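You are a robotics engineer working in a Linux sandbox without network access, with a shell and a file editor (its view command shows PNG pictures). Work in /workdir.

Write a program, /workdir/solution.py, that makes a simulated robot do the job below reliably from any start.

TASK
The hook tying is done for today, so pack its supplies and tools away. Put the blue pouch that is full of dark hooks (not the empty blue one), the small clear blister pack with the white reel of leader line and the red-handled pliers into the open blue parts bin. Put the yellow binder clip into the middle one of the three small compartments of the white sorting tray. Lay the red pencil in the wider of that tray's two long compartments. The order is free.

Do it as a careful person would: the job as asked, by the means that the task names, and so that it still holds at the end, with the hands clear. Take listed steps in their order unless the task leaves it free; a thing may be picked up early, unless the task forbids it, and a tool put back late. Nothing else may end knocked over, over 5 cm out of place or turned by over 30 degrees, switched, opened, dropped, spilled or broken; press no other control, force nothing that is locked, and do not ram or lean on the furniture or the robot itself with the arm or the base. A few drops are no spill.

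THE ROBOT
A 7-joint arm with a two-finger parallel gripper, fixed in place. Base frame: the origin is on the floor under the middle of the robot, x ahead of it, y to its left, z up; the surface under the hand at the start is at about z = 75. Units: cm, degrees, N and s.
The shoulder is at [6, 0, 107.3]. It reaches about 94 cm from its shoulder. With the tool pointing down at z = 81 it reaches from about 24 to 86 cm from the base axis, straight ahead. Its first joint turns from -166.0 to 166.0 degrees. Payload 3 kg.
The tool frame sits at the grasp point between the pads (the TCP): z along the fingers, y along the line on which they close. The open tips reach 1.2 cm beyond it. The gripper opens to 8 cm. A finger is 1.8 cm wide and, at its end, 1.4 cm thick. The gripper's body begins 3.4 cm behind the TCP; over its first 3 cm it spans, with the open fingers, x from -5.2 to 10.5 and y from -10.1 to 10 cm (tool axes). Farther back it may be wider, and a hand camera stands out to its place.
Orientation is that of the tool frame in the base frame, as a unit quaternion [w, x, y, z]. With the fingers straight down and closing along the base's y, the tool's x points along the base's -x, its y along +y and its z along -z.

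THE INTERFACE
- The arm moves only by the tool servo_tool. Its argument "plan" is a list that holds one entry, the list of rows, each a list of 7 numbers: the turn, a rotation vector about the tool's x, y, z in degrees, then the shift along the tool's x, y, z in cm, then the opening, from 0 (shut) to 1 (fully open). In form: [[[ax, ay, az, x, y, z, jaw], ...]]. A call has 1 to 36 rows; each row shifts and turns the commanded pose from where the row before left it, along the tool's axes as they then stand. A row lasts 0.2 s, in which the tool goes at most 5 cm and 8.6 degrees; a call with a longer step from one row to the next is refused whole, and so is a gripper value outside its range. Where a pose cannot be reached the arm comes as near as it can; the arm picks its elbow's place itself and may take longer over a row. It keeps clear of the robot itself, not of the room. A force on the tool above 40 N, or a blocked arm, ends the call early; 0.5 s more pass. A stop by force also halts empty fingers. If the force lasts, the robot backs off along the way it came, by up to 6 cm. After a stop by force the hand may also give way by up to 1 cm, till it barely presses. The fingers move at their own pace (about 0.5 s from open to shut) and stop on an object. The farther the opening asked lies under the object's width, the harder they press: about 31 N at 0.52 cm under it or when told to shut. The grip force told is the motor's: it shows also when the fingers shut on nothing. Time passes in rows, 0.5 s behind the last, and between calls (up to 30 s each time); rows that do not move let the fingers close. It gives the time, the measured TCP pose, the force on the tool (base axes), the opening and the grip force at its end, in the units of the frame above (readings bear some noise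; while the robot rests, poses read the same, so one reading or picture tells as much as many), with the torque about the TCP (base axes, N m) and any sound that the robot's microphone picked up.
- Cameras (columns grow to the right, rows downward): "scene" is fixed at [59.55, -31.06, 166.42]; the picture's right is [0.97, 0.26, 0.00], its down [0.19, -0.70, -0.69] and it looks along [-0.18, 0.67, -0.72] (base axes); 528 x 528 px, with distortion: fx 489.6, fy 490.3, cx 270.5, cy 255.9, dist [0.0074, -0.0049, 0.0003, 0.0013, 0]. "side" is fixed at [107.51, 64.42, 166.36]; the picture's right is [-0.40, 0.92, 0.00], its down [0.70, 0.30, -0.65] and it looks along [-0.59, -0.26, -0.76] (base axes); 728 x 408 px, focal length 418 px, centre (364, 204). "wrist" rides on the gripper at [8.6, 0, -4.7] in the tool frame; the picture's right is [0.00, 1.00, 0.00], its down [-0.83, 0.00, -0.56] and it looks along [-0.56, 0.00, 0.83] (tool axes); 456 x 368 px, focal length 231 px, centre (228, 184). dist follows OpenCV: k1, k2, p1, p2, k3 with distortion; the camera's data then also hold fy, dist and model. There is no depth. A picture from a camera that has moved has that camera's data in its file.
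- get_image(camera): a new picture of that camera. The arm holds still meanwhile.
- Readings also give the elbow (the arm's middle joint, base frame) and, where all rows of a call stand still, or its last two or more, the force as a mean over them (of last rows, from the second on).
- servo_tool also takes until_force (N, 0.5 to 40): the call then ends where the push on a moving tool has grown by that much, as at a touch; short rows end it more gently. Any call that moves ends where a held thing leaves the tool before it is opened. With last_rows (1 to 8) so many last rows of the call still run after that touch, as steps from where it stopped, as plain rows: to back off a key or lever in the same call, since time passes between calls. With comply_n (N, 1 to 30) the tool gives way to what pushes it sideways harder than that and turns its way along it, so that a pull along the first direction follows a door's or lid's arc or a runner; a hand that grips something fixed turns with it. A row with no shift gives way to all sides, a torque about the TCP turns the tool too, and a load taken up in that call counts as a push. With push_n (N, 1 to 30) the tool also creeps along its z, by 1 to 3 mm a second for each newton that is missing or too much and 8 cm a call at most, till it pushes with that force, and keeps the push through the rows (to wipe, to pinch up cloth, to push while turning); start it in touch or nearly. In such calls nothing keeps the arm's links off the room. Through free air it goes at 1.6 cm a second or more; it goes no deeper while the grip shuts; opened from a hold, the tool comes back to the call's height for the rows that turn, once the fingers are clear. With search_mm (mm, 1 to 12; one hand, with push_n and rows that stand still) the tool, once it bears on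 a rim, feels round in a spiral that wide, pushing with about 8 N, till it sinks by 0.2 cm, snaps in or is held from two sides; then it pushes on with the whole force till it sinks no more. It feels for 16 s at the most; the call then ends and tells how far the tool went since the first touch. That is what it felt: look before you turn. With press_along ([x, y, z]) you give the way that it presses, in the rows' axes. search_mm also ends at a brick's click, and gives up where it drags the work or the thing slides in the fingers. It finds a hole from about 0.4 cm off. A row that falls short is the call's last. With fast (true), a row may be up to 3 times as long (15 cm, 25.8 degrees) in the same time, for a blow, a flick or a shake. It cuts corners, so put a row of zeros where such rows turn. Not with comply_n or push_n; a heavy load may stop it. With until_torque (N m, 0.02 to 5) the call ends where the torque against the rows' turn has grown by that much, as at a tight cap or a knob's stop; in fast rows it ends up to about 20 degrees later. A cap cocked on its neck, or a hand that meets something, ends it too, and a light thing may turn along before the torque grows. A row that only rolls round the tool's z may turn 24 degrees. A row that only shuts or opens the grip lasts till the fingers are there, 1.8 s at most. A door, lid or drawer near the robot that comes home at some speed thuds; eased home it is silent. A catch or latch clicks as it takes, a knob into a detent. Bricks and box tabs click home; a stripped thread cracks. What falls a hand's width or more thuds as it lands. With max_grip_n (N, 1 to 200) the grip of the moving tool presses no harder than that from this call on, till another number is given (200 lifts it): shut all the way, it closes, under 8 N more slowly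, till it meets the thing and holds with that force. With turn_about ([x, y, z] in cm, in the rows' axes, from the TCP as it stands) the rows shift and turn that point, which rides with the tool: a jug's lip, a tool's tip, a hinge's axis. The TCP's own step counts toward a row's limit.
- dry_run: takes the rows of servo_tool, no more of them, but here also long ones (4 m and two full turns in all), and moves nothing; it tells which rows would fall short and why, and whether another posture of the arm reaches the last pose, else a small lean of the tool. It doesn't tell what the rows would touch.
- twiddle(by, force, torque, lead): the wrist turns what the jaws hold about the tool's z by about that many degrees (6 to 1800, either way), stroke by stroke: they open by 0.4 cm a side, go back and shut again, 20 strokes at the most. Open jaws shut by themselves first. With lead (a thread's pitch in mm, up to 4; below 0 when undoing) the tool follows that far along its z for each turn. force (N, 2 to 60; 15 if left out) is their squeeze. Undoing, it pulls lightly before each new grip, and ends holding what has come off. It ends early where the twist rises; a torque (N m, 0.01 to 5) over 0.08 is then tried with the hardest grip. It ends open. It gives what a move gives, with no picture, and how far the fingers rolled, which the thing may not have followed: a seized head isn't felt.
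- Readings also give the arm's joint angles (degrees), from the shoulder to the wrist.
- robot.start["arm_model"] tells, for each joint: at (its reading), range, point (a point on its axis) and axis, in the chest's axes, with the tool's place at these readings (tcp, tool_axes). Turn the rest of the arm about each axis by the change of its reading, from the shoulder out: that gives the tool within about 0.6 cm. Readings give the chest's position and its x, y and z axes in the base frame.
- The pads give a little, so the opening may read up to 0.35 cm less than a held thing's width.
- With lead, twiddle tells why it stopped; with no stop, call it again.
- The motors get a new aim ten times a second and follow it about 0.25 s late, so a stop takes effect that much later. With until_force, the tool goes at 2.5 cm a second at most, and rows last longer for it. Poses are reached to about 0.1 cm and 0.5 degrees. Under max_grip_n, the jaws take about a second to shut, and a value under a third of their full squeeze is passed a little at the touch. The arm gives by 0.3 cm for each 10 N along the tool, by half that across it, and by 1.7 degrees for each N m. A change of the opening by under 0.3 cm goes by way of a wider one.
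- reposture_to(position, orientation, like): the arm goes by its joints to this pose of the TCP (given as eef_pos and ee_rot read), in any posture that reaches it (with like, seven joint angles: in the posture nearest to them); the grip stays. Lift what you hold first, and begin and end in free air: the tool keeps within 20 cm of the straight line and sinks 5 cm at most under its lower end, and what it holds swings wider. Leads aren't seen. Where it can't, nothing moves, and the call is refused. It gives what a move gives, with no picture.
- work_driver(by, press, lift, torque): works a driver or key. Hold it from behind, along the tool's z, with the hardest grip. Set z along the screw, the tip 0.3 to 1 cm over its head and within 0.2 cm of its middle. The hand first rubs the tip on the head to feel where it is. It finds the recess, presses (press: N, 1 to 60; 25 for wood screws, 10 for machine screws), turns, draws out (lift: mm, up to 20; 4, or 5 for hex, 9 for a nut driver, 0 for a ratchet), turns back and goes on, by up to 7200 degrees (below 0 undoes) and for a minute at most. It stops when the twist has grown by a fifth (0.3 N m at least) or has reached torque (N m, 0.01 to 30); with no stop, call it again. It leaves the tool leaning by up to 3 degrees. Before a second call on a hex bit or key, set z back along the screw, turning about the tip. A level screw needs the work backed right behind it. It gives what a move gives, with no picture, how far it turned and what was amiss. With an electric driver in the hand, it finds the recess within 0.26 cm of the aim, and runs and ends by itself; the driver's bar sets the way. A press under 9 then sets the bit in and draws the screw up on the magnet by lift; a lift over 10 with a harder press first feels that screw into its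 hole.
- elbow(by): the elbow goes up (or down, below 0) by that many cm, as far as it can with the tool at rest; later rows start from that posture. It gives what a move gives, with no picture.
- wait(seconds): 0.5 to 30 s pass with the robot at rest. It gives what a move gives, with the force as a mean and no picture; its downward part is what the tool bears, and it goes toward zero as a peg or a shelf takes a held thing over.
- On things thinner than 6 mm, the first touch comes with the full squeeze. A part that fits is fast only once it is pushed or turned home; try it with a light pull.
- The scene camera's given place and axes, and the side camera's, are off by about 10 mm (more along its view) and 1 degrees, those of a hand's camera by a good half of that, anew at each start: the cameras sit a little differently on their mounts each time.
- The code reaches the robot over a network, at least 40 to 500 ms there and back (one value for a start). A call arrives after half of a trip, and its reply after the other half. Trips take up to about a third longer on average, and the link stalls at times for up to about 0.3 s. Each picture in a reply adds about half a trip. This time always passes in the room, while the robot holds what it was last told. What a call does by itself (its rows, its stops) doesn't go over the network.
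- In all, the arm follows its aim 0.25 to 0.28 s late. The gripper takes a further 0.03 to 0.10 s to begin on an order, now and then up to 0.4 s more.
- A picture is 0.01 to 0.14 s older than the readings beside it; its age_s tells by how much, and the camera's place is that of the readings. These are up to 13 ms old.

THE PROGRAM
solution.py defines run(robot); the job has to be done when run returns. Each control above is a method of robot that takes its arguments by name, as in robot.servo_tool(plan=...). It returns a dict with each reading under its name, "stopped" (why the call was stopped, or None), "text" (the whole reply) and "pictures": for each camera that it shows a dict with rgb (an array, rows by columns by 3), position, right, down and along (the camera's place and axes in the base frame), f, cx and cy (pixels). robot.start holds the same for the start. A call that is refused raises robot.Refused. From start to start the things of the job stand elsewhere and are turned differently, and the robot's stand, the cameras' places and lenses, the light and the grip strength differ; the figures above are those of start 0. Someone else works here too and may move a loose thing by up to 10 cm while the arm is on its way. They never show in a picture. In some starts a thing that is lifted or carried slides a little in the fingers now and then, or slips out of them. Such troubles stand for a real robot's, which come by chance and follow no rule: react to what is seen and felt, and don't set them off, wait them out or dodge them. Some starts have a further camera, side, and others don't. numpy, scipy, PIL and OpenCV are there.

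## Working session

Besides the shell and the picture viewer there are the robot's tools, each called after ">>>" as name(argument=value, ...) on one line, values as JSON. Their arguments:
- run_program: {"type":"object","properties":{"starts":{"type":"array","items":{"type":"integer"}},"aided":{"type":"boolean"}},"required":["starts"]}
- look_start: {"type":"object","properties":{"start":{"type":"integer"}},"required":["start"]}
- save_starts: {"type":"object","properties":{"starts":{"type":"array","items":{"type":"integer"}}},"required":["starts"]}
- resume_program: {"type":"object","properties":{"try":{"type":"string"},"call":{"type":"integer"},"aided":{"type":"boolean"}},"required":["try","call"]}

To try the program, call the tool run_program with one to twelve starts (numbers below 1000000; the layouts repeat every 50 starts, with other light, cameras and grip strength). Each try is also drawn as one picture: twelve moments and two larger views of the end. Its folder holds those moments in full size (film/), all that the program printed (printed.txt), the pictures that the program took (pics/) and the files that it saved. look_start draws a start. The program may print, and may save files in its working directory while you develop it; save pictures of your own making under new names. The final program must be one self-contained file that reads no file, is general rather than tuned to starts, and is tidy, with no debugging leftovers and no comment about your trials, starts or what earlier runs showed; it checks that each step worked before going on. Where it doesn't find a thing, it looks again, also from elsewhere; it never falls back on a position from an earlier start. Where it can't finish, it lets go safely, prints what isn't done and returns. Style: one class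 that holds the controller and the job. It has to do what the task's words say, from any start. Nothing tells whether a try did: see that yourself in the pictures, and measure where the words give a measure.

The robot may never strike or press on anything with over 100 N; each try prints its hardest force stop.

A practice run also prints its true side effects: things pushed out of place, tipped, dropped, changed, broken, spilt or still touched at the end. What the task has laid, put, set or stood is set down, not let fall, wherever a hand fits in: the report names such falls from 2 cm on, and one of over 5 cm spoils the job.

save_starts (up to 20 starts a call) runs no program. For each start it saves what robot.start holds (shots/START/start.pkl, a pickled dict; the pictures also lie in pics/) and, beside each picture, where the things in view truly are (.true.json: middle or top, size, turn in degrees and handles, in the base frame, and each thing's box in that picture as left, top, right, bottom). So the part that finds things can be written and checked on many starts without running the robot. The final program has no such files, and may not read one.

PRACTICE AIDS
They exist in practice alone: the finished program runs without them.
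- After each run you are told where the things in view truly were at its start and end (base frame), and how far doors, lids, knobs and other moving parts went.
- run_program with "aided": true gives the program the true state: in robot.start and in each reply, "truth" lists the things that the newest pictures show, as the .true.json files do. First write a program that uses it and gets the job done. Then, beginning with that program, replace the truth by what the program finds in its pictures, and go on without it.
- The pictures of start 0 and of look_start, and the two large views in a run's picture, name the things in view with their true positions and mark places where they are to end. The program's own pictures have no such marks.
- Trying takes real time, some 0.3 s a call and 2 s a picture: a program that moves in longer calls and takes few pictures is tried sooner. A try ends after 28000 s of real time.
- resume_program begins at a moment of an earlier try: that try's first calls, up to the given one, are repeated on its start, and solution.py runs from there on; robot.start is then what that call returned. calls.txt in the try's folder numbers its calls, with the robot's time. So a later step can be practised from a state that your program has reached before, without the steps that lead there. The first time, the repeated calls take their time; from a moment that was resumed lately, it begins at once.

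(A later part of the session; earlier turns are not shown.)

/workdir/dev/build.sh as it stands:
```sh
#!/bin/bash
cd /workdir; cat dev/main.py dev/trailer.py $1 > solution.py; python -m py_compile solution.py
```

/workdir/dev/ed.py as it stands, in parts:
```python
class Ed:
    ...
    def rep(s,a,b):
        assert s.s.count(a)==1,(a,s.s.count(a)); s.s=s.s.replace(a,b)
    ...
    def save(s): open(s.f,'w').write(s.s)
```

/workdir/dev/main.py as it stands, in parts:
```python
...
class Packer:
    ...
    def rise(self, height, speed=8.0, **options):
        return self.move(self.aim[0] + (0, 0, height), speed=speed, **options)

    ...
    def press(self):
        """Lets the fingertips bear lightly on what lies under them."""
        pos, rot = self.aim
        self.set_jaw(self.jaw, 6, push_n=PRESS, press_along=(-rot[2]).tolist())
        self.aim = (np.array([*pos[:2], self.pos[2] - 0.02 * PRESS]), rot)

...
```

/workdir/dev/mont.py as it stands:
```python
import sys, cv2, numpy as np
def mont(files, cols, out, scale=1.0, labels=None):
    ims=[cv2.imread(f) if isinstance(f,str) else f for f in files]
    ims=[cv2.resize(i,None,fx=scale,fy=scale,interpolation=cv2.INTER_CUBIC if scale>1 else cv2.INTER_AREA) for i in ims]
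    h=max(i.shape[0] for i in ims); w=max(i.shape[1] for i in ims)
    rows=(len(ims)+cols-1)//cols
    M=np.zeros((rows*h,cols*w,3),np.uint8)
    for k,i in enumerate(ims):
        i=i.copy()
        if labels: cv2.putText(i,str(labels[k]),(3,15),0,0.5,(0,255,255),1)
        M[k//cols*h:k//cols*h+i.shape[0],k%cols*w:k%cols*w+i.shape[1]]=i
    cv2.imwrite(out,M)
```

```bash
cd /workdir; sed -n 830,1230p dev/main.py
```

```text
        elif name == 'pack':
            headings, twists, rolls = {90: 0, 270: 0, 0: 8, 180: 8}, (0, 15, -15), {0: 0, 6: 5, -6: 5}
        elif name == 'pouch':
            headings, pitches = dict.fromkeys(range(0, 360, 15), 0), (0, 8, 16)
            rolls = {0: 0, 6: 12, -6: 12}
        elif name == 'clip':
            openings, rolls = {4.6: 0, 3.6: 4}, {0: 0, 6: 3, -6: 3}
        else:
            spots, twists = {-6: 0, 6: 0, -4: 3, 4: 3, 0: 9}, (0, 15, -15, 30, -30, 45, -45)
            openings, pitches, rolls = {2.6: 0}, (0, 10, 20, 28, 35, -10), {0: 0, 6: 12, -6: 12}
        for x, heading, twist, opening, pitch, roll in itertools.product(
                spots, headings, twists, openings, pitches, rolls):
            grip = SimpleNamespace(x=x, heading=heading, twist=twist, pitch=pitch, roll=roll,
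                                   opening=opening, blocked=False)
            failed = [old for old in self.tried[name]
                      if abs(old.x - x) <= (2 if old.blocked and name == 'pencil' else 0)]
            repeats = any(abs(wrap(2 * (heading + twist - old.heading - old.twist))) <= 90 if old.blocked
                          else (old.heading, old.twist) == (heading, twist) for old in failed)
            cost = (spots[x] + headings[heading] + openings[opening] + rolls[roll]
                    + abs(twist) / 5 + abs(pitch) / 6 + 4 * len(failed))
            if name == 'pencil':
                cost += 0.5 * (x * (heading - 90) > 0) + abs(twist) * (abs(pitch) + 4 * abs(roll)) / 80
                grip.opening += abs(twist) / 25
            if self.sound(name, grip) and not repeats:
                yield cost, grip

    def resting(self, name):
        """A thing's pose, at the height of the table or of the part of the tray that it lies on."""
        pose = self.where[name]
        x0, x1, y0, y1, _ = BLOCKS[name][0]
        under = to_base(lattice(0.7 * x0, 0.7 * x1, 0.5 * y0, 0.5 * y1, 0, 0, 0.2), pose)
        tray = np.array([(*self.where['tray'], *block) for block in BLOCKS['tray']])
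        return np.array([*pose[:2], self.ground(under, tray, 0.0).max(), pose[3]])

    def grip_pose(self, grip, pose):
        """The tool's pose for a grip on a thing, with the fingertips on what the thing rests on."""
        rot = self.hand(pose[3] + grip.heading + grip.twist, grip.pitch, grip.roll)
        pos = to_base((grip.x, 0, 0), pose) - 0.75 * rot[:, 2]
        pos[2] = pose[2] - (np.vstack(self.finger_points(grip.opening)) @ rot[2]).min()
        return pos, rot

    def load_of(self, name, grip):
        """Points of a thing in the tool's frame, once the fingers have squared it up."""
        if name == 'pouch':
            return lattice(-5.0, 5.0, -3.5, 3.5, 0.0, 6.0, 1.8) @ spin(1, grip.pitch)
        square = SimpleNamespace(**{**vars(grip), 'twist': 0})
        pos, rot = self.grip_pose(square, np.zeros(4))
        points = np.vstack([lattice(x0, x1, y0, y1, z, z, 1.0)
                            for x0, x1, y0, y1, top in BLOCKS[name] for z in (0, top)])
        return (points - pos) @ rot

    def clear_grips(self, name, pose):
        """The (cost, grip) that are in reach and keep clear of all else, for a thing in some pose."""
        blocks = self.obstacles(name)
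        for cost, grip in self.grips(name):
            pos, rot = self.grip_pose(grip, pose)
            if not self.reachable(pos, rot, HOVER):
                continue
            fingers = np.vstack(self.finger_points(grip.opening))
            points = np.vstack([self.body + (0, 0, 0.4), fingers])
            cramp = next((cramp for margin, cramp in ((2.0, 0), (1.1, 3), (0.5, 9))
                          if self.lowest(pos, rot, points, blocks, margin) < pos[2] + 0.3), None)
            if cramp is None:
                continue
            if grip.twist and self.lowest(pos, rot, self.load_of(name, grip), blocks, 0.2) > pos[2] + 1.0:
                if name != 'pencil' or abs(grip.twist) > 15:
                    continue
                cost += 6
            if name == 'pencil':
                under = self.sample(self.close_view, fingers[fingers[:, 2] == TIP] @ rot.T + pos)
                cost += 8 * ramp(under[:, LIGHT].mean(), 0.03, 0.2)
            yield cost + cramp + max(0.0, 1.5 - self.spare_reach(pos, rot)), grip

    def choose_grip(self, name):
        """The best clear grip that allows putting the thing away, or None."""
        useless = set()
        for _, grip in sorted(self.clear_grips(name, self.resting(name)), key=first):
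            hold = (grip.x, grip.heading, grip.pitch, grip.roll)
            if hold not in useless and self.choose_place(name, grip) is not None:
                return grip
            useless.add(hold)
        return None

    def pushes(self, name):
        """Ways to shift a thing: a spot for the fingertips and their moves, each with how far it takes
        the thing's point there along. All are in the thing's frame."""
        moves = [spin(2, angle)[:, 0] * length for angle in range(0, 360, 15) for length in (1.5, 3.0, 5.0)]
        for spot in TOP_SPOTS.get(name, ()):
            follows = 0.3 if name in SIDE_SPOTS else 0.8
            yield np.array([*spot, 0.15]), [(move, move * follows) for move in moves]
        for x, y in {(x, side * y) for x, y in SIDE_SPOTS.get(name, ()) for side in (1, -1)}:
            inward = np.array([0, -np.sign(y), 0] if abs(y) > 2 else [-np.sign(x), 0, 0])
            spot = np.array([x, y, 0.3 * height_of(name) - 0.1]) - inward * self.splay(x) * (name == 'pliers')
            least = 0.99 if name == 'pencil' else 0.85
            yield spot, [(move, move * (1 - 0.7 / np.linalg.norm(move))) for move in moves
                         if move @ inward > least * np.linalg.norm(move)]

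    def pushed(self, name, pose, spot, slide):
        """A thing's pose after a point of it has slid. The pencil rolls more than it turns."""
        turn = np.cross(spot, slide)[2] / (GYRATION[name] ** 2 + spot @ spot)
        return np.r_[to_base(slide - np.cross((0, 0, turn), spot), pose), pose[3] + np.degrees(turn)]

    def crowding(self, name, pose, after):
        """How bad a shift is: what the thing bumps into, and how cramped, far or off the cloth it ends."""
        blocks = self.obstacles(name)
        outline = np.vstack([lattice(*block[:4], 0, 0, 0.8) for block in BLOCKS[name]])
        way = [to_base(outline, pose + part * (after - pose)) for part in (0.3, 0.6, 1.0)]
        bumps = sum(np.maximum(self.ground(at, blocks, 0.0) - pose[2], 0).mean() for at in way)
        room = way[-1][::4]
        if name in SIDE_SPOTS:
            room = np.vstack([room, to_base(lattice(0, 0, -10, 10, 0, 0, 1.0), after)])
        near = sum(np.maximum(self.ground(room, blocks, margin) - pose[2], 0).mean() for margin in range(8))
        itself = np.array([(*pose, *block) for block in BLOCKS[name]])
        light = self.sample(self.close_view, way[-1])[:, LIGHT] * (self.ground(way[-1], itself, 0.6) == TABLE)
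        return 10 * bumps + 30 * light.mean(), near + max(0.0, span_to(after) - 75)

    def choose_push(self, name):
        """The tool's pose with the shut fingertips at a thing, and the shift that best opens a grip."""
        pose, blocks = self.resting(name), self.obstacles(name)
        points = np.vstack([self.body, *self.finger_points(0.0)])
        hands = [self.hand(yaw, pitch) for pitch in (0, -15, 20, -25, 40) for yaw in range(0, 360, 20)]

        def clear(pos, rot):
            return (self.reachable(pos, rot, HOVER)
                    and self.lowest(pos, rot, points, blocks, 0.4) < pos[2] + 0.4 * height_of(name))

        options = []
        for spot, moves in self.pushes(name):
            starts = [(to_base(spot + (0, 0, 0.9 * abs(rot[2, 0])), pose) - TIP * rot[:, 2], rot)
                      for rot in hands]
            starts = [start for start in starts if clear(*start)]
            for move, slide in moves if starts else ():
                after = self.pushed(name, pose, spot, slide)
                harm, cramp = self.crowding(name, pose, after)
                options.append((harm + cramp, harm, after, spin(2, pose[3]) @ move, starts))
        best = []
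        for cost, harm, after, shift, starts in sorted(options, key=first):
            start = next((start for start in starts if clear(start[0] + shift, start[1])), None)
            if start is not None and len(best) < 20:
                ease = [grip_cost for grip_cost, _ in self.clear_grips(name, after)]
                best.append((cost + 3 * harm + np.mean(sorted(ease + [40.0] * 4)[:4]), *start, shift))
        if not best:
            raise RuntimeError(f'there is no room to get at the {name}')
        return min(best, key=first)[1:]

    def hover_height(self, container, load, rot):
        """The height at which the tool brings a load over a container."""
        return TABLE + height_of(container) + max(6.0, 2.0 - (self.tipped(load) @ rot[2]).min())

    def choose_place(self, name, grip):
        """The tool's pose that brings a held thing lowest into its compartment, or None."""
        container, (x0, x1, y0, y1) = GOALS[name]
        home, blocks, load = self.where[container], self.obstacles(name), self.load_of(name, grip)
        width, play = HOLDS[name]
        points = np.vstack([self.body, *self.finger_points(np.mean(width) + play),
                            load if name != 'pouch' else np.empty((0, 3))])
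        if container == 'bin':
            shifts = list(itertools.product((0, 1.3, -1.3), (-0.5, -2.5)))
            leans = itertools.product((0, 10, -10, 20, -20), (0, 10, -10))
        else:
            shifts = [(0, 0)]
            leans = itertools.product((0, 5, -5, 9, -9, 12, -12, 20), {0, -grip.roll})
        lean_cost = 0.025 if name == 'pencil' else 0.125
        best = (np.inf,)
        for heading, (pitch, roll) in itertools.product((0, 90, 180, 270), leans):
            rot = self.hand(home[3] + heading, grip.pitch + pitch, grip.roll + roll)
            spread = load @ rot.T @ spin(2, home[3])
            low, high = spread.min(0), spread.max(0)
            for shift in shifts:
                at = np.array([(x0 + x1) / 2 + shift[0], (y0 + y1) / 2 + shift[1], 8.0]) - (low + high) / 2
                room = min(*(at + low)[:2] - (x0, y0), *(x1, y1) - (at + high)[:2])
                pos = to_base(at, home)
                if room < 0.6 or self.spare_reach(pos, rot) < -2:
                    continue
                margin = 0.4 if container == 'tray' else 0.7
                pos[2] = self.lowest(pos, rot, points, blocks, margin) + 0.4 * margin
                cost = (pos[2] + spread[:, 2].mean() + lean_cost * (abs(pitch) + abs(roll))
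                        + 0.5 * np.hypot(*shift) / 1.3 * (name != 'pack') + max(0.0, 1.8 - room)
                        + 0.004 * abs(self.state_of(pos, rot)[5] - bearing(pos) - 45))
                if (cost < best[0] and pos[2] < TABLE + height_of(container) + 2
                        and self.reachable(pos, rot, self.hover_height(container, load, rot) - pos[2])):
                    best = (cost, pos, rot)
        return best[1:] or None

    # ------------------------------------------------------------------ the job

    def confirm(self, name):
        """A picture that shows a thing still lying where it was found."""
        view, pose = self.snap(), self.where[name]
        score, now = self.refine(name, [view], pose, if_hidden=1.0)
        if score < 0.6 * SURE[name] or np.hypot(*(now - pose)[:2]) > 2.5 or abs(now[3] - pose[3]) > 15:
            raise RuntimeError(f'the {name} did not stay in place')
        return view

    def pick(self, name, grip):
        """Comes down on a thing, making sure on the way that it is still there, and lifts it."""
        pos, rot = self.grip_pose(grip, self.resting(name))
        self.jaw = grip.opening
        self.travel(pos + (0, 0, HOVER), rot)
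        self.where[name] = self.refine(name, [self.close_view, self.confirm(name)], self.where[name])[1]
        pos, rot = self.grip_pose(grip, self.resting(name))
        pos[2] += CLEARANCE[name]
        self.taken_from = (pos, rot)
        self.move(pos + (0, 0, 3.3), rot, speed=10.0)
        self.confirm(name)
        self.tried[name].append(grip)
        swings = name == 'pencil' and grip.twist
        squeeze = GENTLE if name == 'pouch' or swings else FIRM
        self.close_on(name, pos, squeeze)
        if name != 'pouch' and self.pos[2] > pos[2] + 0.3:
            self.set_jaw(self.gap + 1.0)
            self.close_on(name, pos, squeeze)
        self.load = self.load_of(name, grip)
        pos, rot = self.aim
        lift = [pos + (0, 0, 0.8), pos + (0, 0, 2.0) + self.way_out()]
        self.follow([self.state_of(at, rot) for at in lift], speed=4.0)
        if swings:
            self.set_jaw(0.0, max_grip_n=FIRM)
        self.rise(6.0, speed=6.0)
        if name == 'pouch':
            self.covered = self.snap().maps[..., BLUE] > 0.3
        self.check_hold(name)
        self.tried[name].clear()

    def close_on(self, name, pos, squeeze):
        """Feels its way down the last stretch to a grip and shuts the fingers."""
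        touched = (self.move(pos + (0, 0, 0.9), until_force=TOUCH)
                   or self.move(pos, speed=1.0, until_force=TOUCH))
        short = self.pos[2] - pos[2]
        landed = short > (3.5 if name == 'pouch' else 0.8)
        self.tried[name][-1].blocked = landed or (name == 'pencil' and short > 0.25)
        if landed:
            raise RuntimeError(f'a finger landed on something beside the {name}')
        if name == 'pouch':
            self.press()
            self.crumpled = True
        elif touched:
            self.rise(CLEARANCE[name])
        elif not -0.04 < short < 0.06:
            self.rise(-short, until_force=TOUCH)
        self.set_jaw(0.0, max_grip_n=squeeze)
        self.check_hold(name)

    def way_out(self):
        """The shift that takes a load lying close beside a container out from under its rim."""
        for container, size in RIMS.items():
            pose = self.where[container]
            local = to_local(self.load @ self.rot.T + self.pos, pose)[:, :2]
            beyond = np.abs(local) - size
            nearest = beyond.max(1).argmin()
            axis = beyond[nearest].argmax()
            if beyond[nearest, axis] < 1.2 and (np.abs(local.mean(0)) > size).any():
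                return spin(2, pose[3])[:, axis] * np.sign(local[nearest, axis]) * (2.2 - beyond[nearest, axis])
        return np.zeros(3)

    def push_free(self, name):
        """Pushes or draws a thing a little way out of a place that leaves no room for a grip."""
        self.tried[name].clear()
        self.pushes_made[name] += 1
        pos, rot, shift = self.choose_push(name)
        self.jaw = 0.0
        self.travel(pos + (0, 0, HOVER), rot)
        self.move(pos + (0, 0, 3.3), speed=10.0)
        if self.move(pos, speed=1.5, until_force=TOUCH):
            self.press()
        self.move(self.aim[0] + shift, speed=1.5, until_force=3 * PRESS)
        self.rise(2.0, speed=4.0)
        self.where[name][:2] += shift[:2] / 2

    def check_hold(self, name):
        least, most = HOLDS[name][0]
        if not least < self.gap < most:
            raise RuntimeError(f'no proper hold on the {name}')

    def deliver(self, name, grip):
        """Carries the held thing to its container, checks that this is still there and sets it down inside."""
        container = GOALS[name][0]
        rim = TABLE + height_of(container)
        pos, rot = self.choose_place(name, grip)
        load = self.load
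        hover = self.hover_height(container, load, rot)
        self.travel(np.array([*pos[:2], hover]), rot, skip=name)
        _, seen, found = self.edges(container, self.snap(), self.where[container], 0.5)
        if seen.sum() > 8 and found.sum() < 0.65 * seen.sum():
            raise RuntimeError(f'the {container} did not stay in place')
        self.check_hold(name)
        if self.move(pos, rot, speed=2.5, until_force=TOUCH):
            if self.pos[2] > max(rim - 1.0, pos[2] + 1.0):
                raise RuntimeError(f'something keeps the {name} from going in')
            self.rise(0.2)
        self.check_hold(name)
        self.let_go(name)
        self.where[name] = np.array([*(pos + rot @ load.mean(0))[:2], TABLE, 0.0])
        self.move(np.array([*pos[:2], hover]), speed=10.0)

    def let_go(self, name):
        self.load, self.covered = np.empty((0, 3)), None
        self.set_jaw(self.gap + HOLDS[name][1])

    def is_home(self, name, pose):
        """Whether a pose puts a thing's main part inside its compartment."""
        container, (x0, x1, y0, y1) = GOALS[name]
        half = {'pencil': 7.0, 'clip': 0.7}.get(name, 0.0)
        ends = to_local(to_base(lattice(-half, half, 0, 0, 0, 0, 7.0), pose), self.where[container])[:, :2]
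        return bool(((ends > (x0 + 0.1, y0 + 0.1)) & (ends < (x1 - 0.1, y1 - 0.1))).all())

    def shows_inside(self, name, view):
        """Whether a view of its container shows a thing in its compartment."""
        container, (x0, x1, y0, y1) = GOALS[name]
        if container == 'tray':
            score, pose = self.match(name, view, self.where[container], 11, TABLE + 0.4)
            return score > 0.35 and self.is_home(name, pose)
        colour, width, area = SIGNS[name]
        u, v = np.meshgrid(np.arange(x0, x1, 0.2), np.arange(y0, y1, 0.2))
        floor = self.sample(view, to_base(np.dstack([u, v, np.full(u.shape, 2.0)]), self.where[container]))
        disc = cv2.getStructuringElement(cv2.MORPH_ELLIPSE, (round(width / 0.2),) * 2)
        return cv2.morphologyEx(floor[..., colour].copy(), cv2.MORPH_OPEN, disc).sum() * 0.2 ** 2 > area

    def lies_in_place(self, name):
        """Looks into the container, if need be from other sides too, for the thing in its compartment."""
        container, (x0, x1, y0, y1) = GOALS[name]
        self.jaw = FULL_GAP
        yaw = None
        for tilt in (CAMERA_TILT, 26, CAMERA_TILT):
            middle = to_base(((x0 + x1) / 2, (y0 + y1) / 2, 0), self.where[container])
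            view = self.look_at(middle, 34 if container == 'bin' else 26, tilt, yaw)
            fitting, pose = self.match(container, view, self.where[container], 12)
            if fitting > 0.6:
                self.where[container] = pose
                if self.shows_inside(name, view):
                    return True
            yaw = self.other_side(middle, 70)
        return False

    def put_back(self, name):
        pos, rot = self.taken_from
        self.rise(3.0, speed=5.0)
        self.travel(pos + (0, 0, 5.0), rot, skip=name)
        self.move(pos + (0, 0, 0.2), speed=2.0, until_force=TOUCH)

    def recover(self, name):
        """After a failed step: sets down what is still held, and lifts the open hand clear."""
        self.overview = []
        if len(self.load):
            self.set_jaw(0.0)
            if self.gap > HOLDS[name][0][0]:
                self.attempt(self.put_back, name)
            else:
                back = self.where[name][:2] - self.pos[:2]
                self.where[name][:2] = self.pos[:2] + back * 8.0 / max(np.hypot(*back), 8.0)
        if self.jaw == 0:
            self.let_go(name)
        self.attempt(self.rise, 6.0)
        self.jaw = FULL_GAP

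    def transfer(self, name):
        grip = self.choose_grip(name)
        if grip is None:
            self.push_free(name)
            return False
        self.pick(name, grip)
        self.deliver(name, grip)
        return True

    def pack_away(self, name):
        """Tries till a thing is seen in its compartment; tells if it is."""
        for _ in range(ATTEMPTS):
            if not self.find(name) or self.is_home(name, self.where[name]):
                break
            if not self.attempt(self.transfer, name):
                self.recover(name)
                self.require(GOALS[name][0])
            elif self.lies_in_place(name):
                return True
        return self.lies_in_place(name)

    def attempt(self, step, *arguments):
        """Runs a step; if it meets trouble, says so and gives False."""
        try:
            return step(*arguments)
        except self.troubles as trouble:
            print(f'Trouble: {trouble}')
            return False

    def do_job(self):
        if self.attempt(self.survey) or self.attempt(self.survey):
            for name in [*GOALS] * 2:
                if name not in self.packed and self.attempt(self.pack_away, name):
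                    self.packed.add(name)
        yaw = self.state_of(*self.aim)[5]
        self.attempt(self.travel, polar(50, bearing(self.pos), TABLE + 35), self.hand(yaw))
        missing = [name for name in GOALS if name not in self.packed]
        print('Not put away: ' + ', '.join(missing) if missing else 'Everything is put away.')


def run(robot):
    Packer(robot).do_job()
```

```bash
cd /workdir; cp dev/main.py dev/main_v8.py; cat dev/ed.py; cat dev/x15.py; cat dev/trailer.py; cat dev/tr.sh
```

```text
class Ed:
    def __init__(s,f='/workdir/dev/main.py'): s.f=f; s.s=open(f).read()
    def rep(s,a,b):
        assert s.s.count(a)==1,(a,s.s.count(a)); s.s=s.s.replace(a,b)
    def cut(s,a,b,new):
        assert s.s.count(a)==1,(a,s.s.count(a)); i=s.s.index(a); j=s.s.index(b,i); s.s=s.s[:i]+new+s.s[j:]
    def save(s): open(s.f,'w').write(s.s)

# ---- stress: the pouch is let go on the way three times, then the job goes on
_deliver = Packer.deliver
_left = [0.15, 0.3, 0.1]
def deliver(self, name, grip):
    if name == 'pouch' and _left:
        part = _left.pop(0)
        pos, rot = self.choose_place(name, grip)
        at = self.pos + part * (pos - self.pos)
        self.travel(np.array([*at[:2], 92.0]), self.hand(self.state_of(*self.aim)[5] + 20), skip=name)
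        self.set_jaw(5.0)
        self.set_jaw(0.0)
        raise RuntimeError('let go for the test')
    return _deliver(self, name, grip)
Packer.deliver = deliver
def MAIN(P):
    P.survey()
    print('pouch packed', P.attempt(P.pack_away, 'pouch'))


# ---- development logging
import pickle as _pk, time as _tm, traceback as _tb
np.set_printoptions(precision=2, suppress=True, linewidth=200)
_F = None; _LOG = []; _D = [0]
def _fmt(v):
    if isinstance(v, SimpleNamespace): return 'V%d' % v.id if hasattr(v, 'id') else str({k: x for k, x in vars(v).items()})
    if isinstance(v, np.ndarray): return 'R' if v.shape == (3, 3) else str(v)
    if isinstance(v, (list, tuple)): return '(' + ','.join(_fmt(x) for x in v) + ')'
    if isinstance(v, (float, np.floating)): return '%.2f' % v
    return str(v)
def _w(s): _F.write('  ' * _D[0] + s + '\n'); _F.flush()
def _wrap(name, pre=False):
    f = getattr(Packer, name)
    def g(self, *a, **k):
        if pre: _w('> %s%s' % (name, _fmt(a)))
        _D[0] += pre
        try: r = f(self, *a, **k)
        except Exception as e:
            _D[0] -= pre; _w('! %s %r' % (name, e)); raise
        _D[0] -= pre
        if not pre or r is not None: _w('%s%s = %s' % (name, '' if pre else _fmt(a), _fmt(r)))
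        return r
    setattr(Packer, name, g)
class _Robot:
    def __init__(s, r): s.r = r; s.start = r.start; s.Refused = r.Refused; s.n = 0
    def __getattr__(s, k):
        def call(**a):
            o = getattr(s.r, k)(**a); s.n += 1
            if k == 'get_image': s.last = o
            elif 'eef_pos' in o:
                snd = [l for l in o['text'].split('\n') if 'sound' in l or 'heard' in l or 'reach' in l]
                _w(('' if k == 'servo_tool' else k + ' ') + '#%d t%.0f p%s g%.2f F%s T%s q%s %s %s' % (s.n, o['time_s'], o['eef_pos'], o['finger_gap'], o['ft_force'], o['torque'], [int(a) for a in o['joint angles']], (o['stopped'] or '')[:60], snd or ''))
            return o
        return call
def run(robot):
    global _F
    _F = open('trace.txt', 'w'); rb = _Robot(robot); snap = Packer.snap
    def snap2(self, camera='wrist'):
        v = snap(self, camera); v.id = len(_LOG); pic = dict(rb.last['pictures'][camera])
        _LOG.append(dict(pic=pic, cam=camera, p=self.pos.copy(), R=self.rot.copy(), gap=self.gap, load=self.load.copy(), mount=self.mount.copy(), truth=rb.last.get('truth'), tag='#%d' % rb.n, where=dict(self.where)))
        return v
    Packer.snap = snap2
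    for n in TRACE_PRE: _wrap(n, True)
    for n in TRACE: _wrap(n)
    t0 = _tm.process_time(); P = Packer(rb)
    try: MAIN(P)
    except Exception: _w(_tb.format_exc()); print(_tb.format_exc()[-600:])
    _w('mount %s cpu %.0f' % (P.mount, _tm.process_time() - t0))
    _pk.dump(_LOG, open('log.pkl', 'wb'))
TRACE_PRE = ['push_free', 'find', 'pick', 'deliver', 'recover', 'lies_in_place', 'survey', 'sweep', 'choose_grip']
TRACE = ['fit_bin', 'choose_push', 'match', 'find_tall_things', 'choose_place', 'shows_inside']
def MAIN(P): P.do_job()
#!/bin/bash
# tr.sh run from to
sed 's/ T\[[^]]*\]//; s/((V.*38),(V[^=]*=/ =/; s/{.x.: \(.*\), .heading.: \(.*\), .twist.: \(.*\), .pitch.: \(.*\), .roll.: \(.*\), .opening[^}]*}/<\1 h\2 t\3 p\4 r\5>/; s/stopped in row [0-9]*: the force.*/TOUCH/; s/  */ /g' /workdir/runs/$1/trace.txt | cut -c1-${W:-160} | sed -n "${2:-1},${3:-\$}p"
```

```bash
cd /workdir; cat > dev/e32.py <<'EOF'
from ed import Ed
e=Ed()
e.rep("""        if name == 'pouch':
            self.press()
            self.crumpled = True
""","""        if name == 'pouch' and self.crumpled and len(self.tried[name]) == 1:
            self.rise(0.3)
        elif name == 'pouch':
            self.press()
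            self.crumpled = True
""")
e.save()
EOF
cd dev; python e32.py; cd ..; dev/build.sh dev/x15.py; ls runs | tail -8
```

```text
034_start84
035_start130
035_start63
035_start72
035_start82
035_start83
035_start84
036_start83
```

>>> run_program(starts=[83,71,76,79,82,84], aided=true)

```text
start 83: the program ran to its end; ended at 290 s after 123 calls; force stops 0; side effects: none; picture: runs/037_start83/film.png
truly, at the start (base frame, cm): hook pouch middle [54.0, 56.8, 76.0]; blue bin top [79.8, 14.0, 75.4], turned -152.0 degrees; leader line pack middle [42.8, 43.9, 76.0], turned 20.0 degrees; binder clip middle [23.9, 42.9, 75.4], turned -109.0 degrees; rig tray top [16.3, 54.6, 75.4], turned 48.0 degrees; pliers middle [34.8, 30.0, 75.8], turned -19.0 degrees; pencil middle [74.7, 41.6, 75.4], turned 176.0 degrees; rig tray top [11.8, 58.6, 75.4], turned 48.0 degrees
truly, at the end (base frame, cm): hook pouch middle [78.6, 17.6, 76.4]; blue bin top [79.8, 14.0, 75.4], turned -152.0 degrees; leader line pack middle [42.8, 43.9, 76.0], turned 20.0 degrees; rig tray top [16.3, 54.6, 75.4], turned 48.0 degrees; pliers middle [34.8, 30.0, 75.8], turned -19.0 degrees; pencil middle [74.7, 41.7, 75.4], turned 175.0 degrees; rig tray top [11.8, 58.6, 75.4], turned 48.0 degrees; parts bin middle [79.8, 14.0, 81.2], turned -152.0 degrees; single fishing line middle [93.9, 34.0, 75.0]; buried line of the bundle middle [106.9, 29.6, 75.0]; buried line of the bundle middle [107.3, 29.7, 75.0]; buried line of the bundle middle [107.9, 30.0, 75.0]; buried line of the bundle middle [107.9, 30.1, 75.0]; buried line of the bundle middle [108.5, 29.7, 75.0]; buried line of the bundle middle [108.6, 30.0, 75.0]; buried line of the bundle middle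 [109.3, 29.6, 75.0]
truly, parts that move: clip jaw turns from 0 (shut) to 24 (open) degrees: -0 at the start, -0 to -0 on the way, -0 at the end
Trouble: let go for the test
Trouble: let go for the test
Trouble: let go for the test
pouch packed True

start 71: the program ran to its end; ended at 304 s after 152 calls; force stops 0; side effects: none; picture: runs/037_start71/film.png
truly, at the start (base frame, cm): hook pouch middle [54.0, 56.8, 76.0]; blue bin top [75.7, 25.6, 75.4], turned -134.0 degrees; leader line pack middle [28.4, 55.7, 76.0], turned 110.0 degrees; binder clip middle [22.5, 67.0, 75.4], turned 101.0 degrees; rig tray top [-0.2, 61.3, 75.4], turned -61.0 degrees; pliers middle [40.8, 34.3, 75.8], turned 175.0 degrees; pencil middle [67.2, 45.4, 75.4], turned 73.0 degrees; rig tray top [5.0, 64.2, 75.4], turned -61.0 degrees; sorting tray middle [3.2, 63.1, 76.7], turned -61.0 degrees
truly, at the end (base frame, cm): hook pouch middle [74.2, 28.2, 77.1]; blue bin top [75.7, 25.6, 75.4], turned -134.0 degrees; leader line pack middle [28.4, 55.7, 76.0], turned 110.0 degrees; binder clip middle [22.5, 67.0, 75.4], turned 101.0 degrees; rig tray top [-0.2, 61.3, 75.4], turned -61.0 degrees; pliers middle [40.8, 34.3, 75.8], turned 175.0 degrees; pencil middle [67.4, 45.4, 75.4], turned 72.0 degrees; rig tray top [5.0, 64.2, 75.4], turned -61.0 degrees; parts bin middle [75.7, 25.6, 81.2], turned -134.0 degrees; single fishing line middle [93.9, 34.0, 75.0]; hook rig middle [86.2, 56.0, 75.0]; hook rig middle [86.8, 58.1, 75.0]; buried line of the bundle middle [106.8, 30.0, 75.0]; buried line of the bundle middle [106.9, 29.6, 75.0]; buried line of the bundle middle [107.3, 29.7, 75.0]; buried line of the bundle middle [107.5, 29.8, 75.0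]
truly, parts that move: clip jaw turns from 0 (shut) to 24 (open) degrees: -0 at the start, -0 to -0 on the way, -0 at the end
Trouble: let go for the test
Trouble: let go for the test
Trouble: let go for the test
pouch packed False

start 76: the program ran to its end; ended at 278 s after 120 calls; force stops 0; side effects: none; picture: runs/037_start76/film.png
truly, at the start (base frame, cm): hook pouch middle [57.5, 53.2, 76.0]; blue bin top [69.1, 25.1, 75.4], turned -44.0 degrees; leader line pack middle [43.1, 36.1, 76.0], turned 45.0 degrees; binder clip middle [33.3, 35.1, 75.4], turned 125.0 degrees; rig tray top [12.1, 64.7, 75.4], turned 113.0 degrees; pliers middle [34.6, 23.3, 75.8], turned -62.0 degrees; pencil middle [60.9, 39.0, 75.5], turned -151.0 degrees; rig tray top [6.6, 62.4, 75.4], turned 113.0 degrees; clip jaw middle [33.9, 34.3, 75.9], turned to -0.0 degrees (shut 0.0, open 24.0); parts bin middle [69.1, 25.1, 81.2], turned -44.0 degrees
truly, at the end (base frame, cm): hook pouch middle [66.4, 20.3, 77.3]; blue bin top [69.1, 25.1, 75.4], turned -44.0 degrees; leader line pack middle [43.1, 36.1, 76.0], turned 45.0 degrees; binder clip middle [33.3, 35.1, 75.4], turned 125.0 degrees; rig tray top [12.1, 64.7, 75.4], turned 113.0 degrees; pliers middle [34.6, 23.3, 75.8], turned -62.0 degrees; pencil middle [61.9, 37.2, 75.4], turned -152.0 degrees; rig tray top [6.6, 62.4, 75.4], turned 113.0 degrees; parts bin middle [69.1, 25.1, 81.2], turned -44.0 degrees; foam board middle [54.3, 55.0, 75.3], turned -55.0 degrees; single fishing line middle [97.4, 30.5, 75.0]; clip jaw middle [33.9, 34.3, 75.9], turned to -0.0 degrees (shut 0.0, open 24.0); milk carton middle [62.4, 64.0, 81.2], turned 40.0 degrees; empty pouch middle [72.3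, 62.7, 75.2]
truly, parts that move: clip jaw turns from 0 (shut) to 24 (open) degrees: -0 at the start, -0 to -0 on the way, -0 at the end
Trouble: let go for the test
Trouble: let go for the test
Trouble: let go for the test
pouch packed True

start 79: the program ran to its end; ended at 278 s after 129 calls; force stops 0; side effects: none; picture: runs/037_start79/film.png
truly, at the start (base frame, cm): hook pouch middle [54.0, 56.7, 76.0]; blue bin top [71.0, 8.8, 75.4], turned 139.0 degrees; leader line pack middle [23.4, 57.5, 76.0], turned -140.0 degrees; binder clip middle [25.2, 43.4, 75.4], turned 138.0 degrees; rig tray top [-1.6, 66.6, 75.4], turned -48.0 degrees; pliers middle [45.3, 31.4, 75.8], turned 132.0 degrees; pencil middle [73.4, 39.0, 75.4], turned -4.0 degrees; rig tray top [2.9, 70.6, 75.4], turned -48.0 degrees; clip jaw middle [26.0, 42.7, 75.9], turned to -0.0 degrees (shut 0.0, open 24.0)
truly, at the end (base frame, cm): hook pouch middle [71.4, 10.0, 77.1]; blue bin top [71.0, 8.8, 75.4], turned 139.0 degrees; leader line pack middle [23.4, 57.5, 76.0], turned -140.0 degrees; binder clip middle [25.2, 43.4, 75.4], turned 138.0 degrees; rig tray top [-1.6, 66.6, 75.4], turned -48.0 degrees; pliers middle [45.3, 31.4, 75.8], turned 132.0 degrees; pencil middle [73.7, 39.0, 75.4], turned -4.0 degrees; rig tray top [2.9, 70.6, 75.4], turned -48.0 degrees; parts bin middle [71.0, 8.8, 81.2], turned 139.0 degrees; single fishing line middle [93.9, 34.0, 75.0]
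truly, parts that move: clip jaw turns from 0 (shut) to 24 (open) degrees: -0 at the start, -0 to -0 on the way, -0 at the end
Trouble: let go for the test
Trouble: let go for the test
Trouble: let go for the test
pouch packed True

start 82: the program ran to its end; ended at 436 s after 181 calls; force stops 0; side effects: none; picture: runs/037_start82/film.png
truly, at the start (base frame, cm): hook pouch middle [54.0, 56.8, 76.0]; leader line pack middle [39.2, 45.5, 76.0], turned -141.0 degrees; binder clip middle [25.9, 51.3, 75.4], turned -34.0 degrees; rig tray top [2.8, 62.9, 75.4], turned -44.0 degrees; pliers middle [56.1, 30.6, 75.8], turned 14.0 degrees; pencil middle [72.0, 48.6, 75.4], turned -133.0 degrees; rig tray top [7.0, 67.1, 75.4], turned -44.0 degrees; clip jaw middle [25.1, 51.9, 75.9], turned to -0.0 degrees (shut 0.0, open 24.0)
truly, at the end (base frame, cm): hook pouch middle [64.3, 10.0, 77.6]; blue bin top [66.8, 11.7, 75.4], turned -49.0 degrees; leader line pack middle [39.2, 45.5, 76.0], turned -141.0 degrees; binder clip middle [25.9, 51.3, 75.4], turned -34.0 degrees; rig tray top [2.8, 62.9, 75.4], turned -44.0 degrees; pliers middle [56.1, 30.6, 75.8], turned 14.0 degrees; pencil middle [72.0, 48.6, 75.4], turned -133.0 degrees; rig tray top [7.0, 67.1, 75.4], turned -44.0 degrees; parts bin middle [66.8, 11.7, 81.2], turned -49.0 degrees; single fishing line middle [93.9, 34.0, 75.0]
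truly, parts that move: clip jaw turns from 0 (shut) to 24 (open) degrees: -0 at the start, -0 to -0 on the way, -0 at the end
Trouble: let go for the test
Trouble: let go for the test
Trouble: let go for the test
Trouble: the pouch did not stay in place
Trouble: the pouch did not stay in place
Trouble: the pouch did not stay in place
pouch packed False

start 84: the program ran to its end; ended at 290 s after 122 calls; force stops 0; side effects: none; picture: runs/037_start84/film.png
truly, at the start (base frame, cm): hook pouch middle [46.9, 56.8, 76.0]; blue bin top [68.0, 9.4, 75.4], turned -177.0 degrees; leader line pack middle [36.4, 40.8, 76.0], turned -115.0 degrees; binder clip middle [25.4, 34.5, 75.4], turned 178.0 degrees; rig tray top [5.8, 59.7, 75.4], turned 66.0 degrees; pliers middle [31.8, 24.9, 75.8], turned 52.0 degrees; pencil middle [59.0, 38.8, 75.4], turned -66.0 degrees; rig tray top [0.4, 62.1, 75.4], turned 66.0 degrees; clip jaw middle [26.4, 34.5, 75.9], turned to -0.0 degrees (shut 0.0, open 24.0)
truly, at the end (base frame, cm): hook pouch middle [69.1, 10.5, 77.2]; blue bin top [68.0, 9.4, 75.4], turned -177.0 degrees; leader line pack middle [36.4, 40.8, 76.0], turned -115.0 degrees; binder clip middle [25.4, 34.5, 75.4], turned 178.0 degrees; rig tray top [5.8, 59.7, 75.4], turned 66.0 degrees; pliers middle [31.8, 24.9, 75.8], turned 52.0 degrees; pencil middle [60.3, 39.5, 75.4], turned -67.0 degrees; rig tray top [0.4, 62.1, 75.4], turned 66.0 degrees; parts bin middle [68.0, 9.4, 81.2], turned -177.0 degrees; single fishing line middle [86.8, 34.0, 75.0]
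truly, parts that move: clip jaw turns from 0 (shut) to 24 (open) degrees: -0 at the start, -0 to -0 on the way, -0 at the end
Trouble: let go for the test
Trouble: let go for the test
Trouble: let go for the test
pouch packed True
```

```bash
cd /workdir; W=170 dev/tr.sh 037_start71 | grep -v '^ *#' | tail -50; echo ------; W=170 dev/tr.sh 037_start82 | grep -v '^ *#' | tail -70
```

```text
 choose_place(pouch,<0 h330 t0 p0 r0>) = ([73.85 27.43 82.78],R)
! deliver RuntimeError('let go for the test')
> recover(pouch)
> find(bin)
 fit_bin((V32),[75.67 25.71 75. 49. ]) = (1.00,[ 75.57 25.55 74.67 226.37])
 match(bin,V32,[ 75.67 25.71 75. 226.52],14) = (1.00,[ 75.57 25.55 74.67 226.37])
find = True
> find(pouch)
 match(pouch,V33,[62.09 46.15 72.96 11.05],14) = (1.19,[60.32 46.41 75. 3.04])
find = True
> choose_grip(pouch)
 choose_place(pouch,<0 h0 t0 p0 r0>) = ([73.76 27.28 82.45],R)
choose_grip = <0 h0 t0 p0 r0>
> pick(pouch,<0 h0 t0 p0 r0>)
> deliver(pouch,<0 h0 t0 p0 r0>)
 choose_place(pouch,<0 h0 t0 p0 r0>) = ([73.76 27.28 82.45],R)
> lies_in_place(pouch)
 fit_bin((V38),[76.17 24.95 75. 49. ]) = (1.00,[ 75.65 25.68 74.89 226.38])
 match(bin,V38,[ 75.57 25.55 74.67 226.37],12) = (1.00,[ 75.65 25.68 74.89 226.38])
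 shows_inside(pouch,V38) = False
 fit_bin((V39),[76.25 25.08 75. 49. ]) = (1.00,[ 75.69 25.58 74.91 226.41])
 match(bin,V39,[ 75.65 25.68 74.89 226.38],12) = (1.00,[ 75.69 25.58 74.91 226.41])
 shows_inside(pouch,V39) = False
 fit_bin((V40),[76.29 24.98 75. 49. ]) = (1.00,[ 75.64 25.64 74.91 226.44])
 match(bin,V40,[ 75.69 25.58 74.91 226.41],12) = (1.00,[ 75.64 25.64 74.91 226.44])
 shows_inside(pouch,V40) = False
lies_in_place = False
> find(pouch)
 match(pouch,V41,[73.76 27.28 75. 0. ],14) = (0.00,[75.36 28.48 75. 0. ])
 match(pouch,V42,[73.76 27.28 75. 0. ],14) = (0.00,[75.76 28.48 75. 0. ])
 > sweep()
 elbow #135 t279 p[-18.45, 54.63, 114.54] g8.01 F[0.2, -0.7, -0.3] q[97, 16, 29, 87, -31, 93, -54] ['out of reach, approached as far as the arm can: row 1']
 sweep = ((V43,[58.14 29.68 75. ],38),(V44,[38.11 50.69 75. ],38),(V45,[10.55 59.83 75. ],38),(V46,[-18.07 54.96 75. ],38),(V47,[29.92 52.84 75. ],62),(V48,[29.92 52.84 7
 match(pouch,V49,[61.71 62.69 75. 0. ],14) = (0.00,[61.71 62.69 75. 0. ])
 match(pouch,V50,[61.71 62.69 75. 0. ],14) = (0.00,[61.71 62.69 75. 0. ])
 match(pouch,V51,[83.92 47.64 75. 0. ],14) = (0.00,[92.72 36.84 75. 0. ])
 match(pouch,V52,[83.92 47.64 75. 0. ],14) = (0.00,[74.72 58.04 75. 0. ])
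find = False
> lies_in_place(pouch)
 fit_bin((V53),[76.24 25.04 75. 49. ]) = (1.00,[ 75.72 25.7 75. 226.51])
 match(bin,V53,[ 75.64 25.64 74.91 226.44],12) = (1.00,[ 75.72 25.7 75. 226.51])
 shows_inside(pouch,V53) = False
 fit_bin((V54),[76.32 25.1 75. 49. ]) = (1.00,[ 75.64 25.63 75. 226.47])
 match(bin,V54,[ 75.72 25.7 75. 226.51],12) = (1.00,[ 75.64 25.63 75. 226.47])
 shows_inside(pouch,V54) = False
 fit_bin((V55),[76.24 25.03 75. 49. ]) = (1.00,[ 75.67 25.67 74.94 226.47])
 match(bin,V55,[ 75.64 25.63 75. 226.47],12) = (1.00,[ 75.67 25.67 74.94 226.47])
 shows_inside(pouch,V55) = False
lies_in_place = False
mount [ 0.22 0.46 -1.03 -0.59 -0.39 -0.11] cpu 45
------
> find(pouch)
 match(pouch,V38,[65.13 36.99 75.11 4.1 ],14) = (1.01,[64.73 37.23 75. -2.15])
find = True
> choose_grip(pouch)
 choose_place(pouch,<0 h45 t0 p0 r0>) = ([64.91 10.08 82.78],R)
choose_grip = <0 h45 t0 p0 r0>
> pick(pouch,<0 h45 t0 p0 r0>)
! pick RuntimeError('the pouch did not stay in place')
> recover(pouch)
> find(bin)
 fit_bin((V41),[ 66.81 11.71 75. 133. ]) = (1.00,[ 66.79 11.7 75. 310.55])
 match(bin,V41,[ 66.81 11.71 75. 310.58],14) = (1.00,[ 66.79 11.7 75. 310.55])
find = True
> find(pouch)
 match(pouch,V42,[65.06 37.39 75. -2.74],14) = (1.01,[64.6 37.39 75. 1.38])
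find = True
> choose_grip(pouch)
 choose_place(pouch,<0 h45 t0 p0 r0>) = ([64.89 10.08 82.78],R)
choose_grip = <0 h45 t0 p0 r0>
> pick(pouch,<0 h45 t0 p0 r0>)
! pick RuntimeError('the pouch did not stay in place')
> recover(pouch)
> find(bin)
 fit_bin((V45),[ 66.79 11.7 75. 133. ]) = (1.00,[ 66.8 11.7 75. 310.55])
 match(bin,V45,[ 66.79 11.7 75. 310.55],14) = (1.00,[ 66.8 11.7 75. 310.55])
find = True
> find(pouch)
 match(pouch,V46,[64.99 37.42 74.79 6.03],14) = (1.01,[64.34 37.05 75. 2.15])
find = True
> choose_grip(pouch)
 choose_place(pouch,<0 h45 t0 p0 r0>) = ([64.9 10.07 82.78],R)
choose_grip = <0 h45 t0 p0 r0>
> pick(pouch,<0 h45 t0 p0 r0>)
> deliver(pouch,<0 h45 t0 p0 r0>)
 choose_place(pouch,<0 h45 t0 p0 r0>) = ([64.9 10.07 82.78],R)
> lies_in_place(pouch)
 fit_bin((V51),[ 66.8 11.7 75. 133. ]) = (1.00,[ 66.82 11.7 75. 310.56])
 match(bin,V51,[ 66.8 11.7 75. 310.55],12) = (1.00,[ 66.82 11.7 75. 310.56])
 shows_inside(pouch,V51) = False
 fit_bin((V52),[ 66.82 11.7 75. 133. ]) = (1.00,[ 66.82 11.71 74.92 310.58])
 match(bin,V52,[ 66.82 11.7 75. 310.56],12) = (1.00,[ 66.82 11.71 74.92 310.58])
 shows_inside(pouch,V52) = False
 fit_bin((V53),[ 66.82 11.71 75. 133. ]) = (1.00,[ 66.82 11.71 75. 310.53])
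 match(bin,V53,[ 66.82 11.71 74.92 310.58],12) = (1.00,[ 66.82 11.71 75. 310.53])
 shows_inside(pouch,V53) = False
lies_in_place = False
> find(pouch)
 match(pouch,V54,[64.9 10.07 75. 0. ],14) = (0.00,[54.9 4.87 75. 0. ])
 match(pouch,V55,[64.9 10.07 75. 0. ],14) = (0.00,[54.1 10.87 75. 0. ])
 > sweep()
 elbow #161 t393 p[18.21, 58.9, 114.55] g7.97 F[0.9, -0.3, 0.2] q[55, 18, 37, 86, -33, 95, -53] ['out of reach, approached as far as the arm can: row 1']
 elbow #164 t398 p[-10.84, 57.72, 114.67] g7.97 F[0.8, 0.2, 0.0] q[89, 17, 29, 87, -31, 94, -54] ['out of reach, approached as far as the arm can: row 1']
 sweep = ((V56,[61.58 22.59 75. ],38),(V57,[44.47 46.04 75. ],38),(V58,[18.35 58.71 75. ],38),(V59,[-10.66 57.64 75. ],38),(V60,[36.63 49.25 75. ],62),(V61,[36.63 49.25 7
 match(pouch,V62,[87.03 13.25 75. 0. ],14) = (0.00,[81.83 14.45 75. 0. ])
 match(pouch,V63,[87.03 13.25 75. 0. ],14) = (0.00,[81.83 12.05 75. 0. ])
 match(pouch,V64,[62.07 62.04 75. 0. ],14) = (0.00,[62.07 62.04 75. 0. ])
 match(pouch,V65,[62.07 62.04 75. 0. ],14) = (0.00,[62.07 62.04 75. 0. ])
find = False
> lies_in_place(pouch)
 fit_bin((V66),[ 66.82 11.71 75. 133. ]) = (1.00,[ 66.81 11.72 75. 310.55])
 match(bin,V66,[ 66.82 11.71 75. 310.53],12) = (1.00,[ 66.81 11.72 75. 310.55])
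 shows_inside(pouch,V66) = False
 fit_bin((V67),[ 66.81 11.72 75. 133. ]) = (1.00,[ 66.82 11.72 75. 310.57])
 match(bin,V67,[ 66.81 11.72 75. 310.55],12) = (1.00,[ 66.82 11.72 75. 310.57])
 shows_inside(pouch,V67) = False
 fit_bin((V68),[ 66.82 11.72 75. 133. ]) = (1.00,[ 66.83 11.7 75. 310.54])
 match(bin,V68,[ 66.82 11.72 75. 310.57],12) = (1.00,[ 66.83 11.7 75. 310.54])
 shows_inside(pouch,V68) = False
lies_in_place = False
mount [-0.09 -0.06 -0.59 0.75 -0.36 0.76] cpu 59
```

```bash
cd /workdir; cat dev/sv2.py; python dev/sv2.py 3 1 037_start71:38,39,40 037_start82:51,52,53 037_start82:38,39,40
```

```text
import sys,glob,pickle,cv2,numpy as np; sys.path.insert(0,'/workdir/dev')
from mont import mont
# sv2.py cols scale run:idx,idx run:idx ...
ims=[];labs=[]
for a in sys.argv[3:]:
    r,ii=a.split(':'); L=pickle.load(open('/workdir/runs/'+r+'/log.pkl','rb'))
    for k in [k for a in ii.split(',') for k in (range(int(a.split('-')[0]),int(a.split('-')[1])+1) if '-' in a else [int(a)]) if k<len(L)]:
        ims.append(cv2.resize(L[k]['pic']['rgb'][...,::-1].copy(),(456,368))); labs.append(r.replace('start','')+' V%d'%k)
mont(ims,int(sys.argv[1]),'/workdir/dev/a.png',scale=float(sys.argv[2]),labels=labs)
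```

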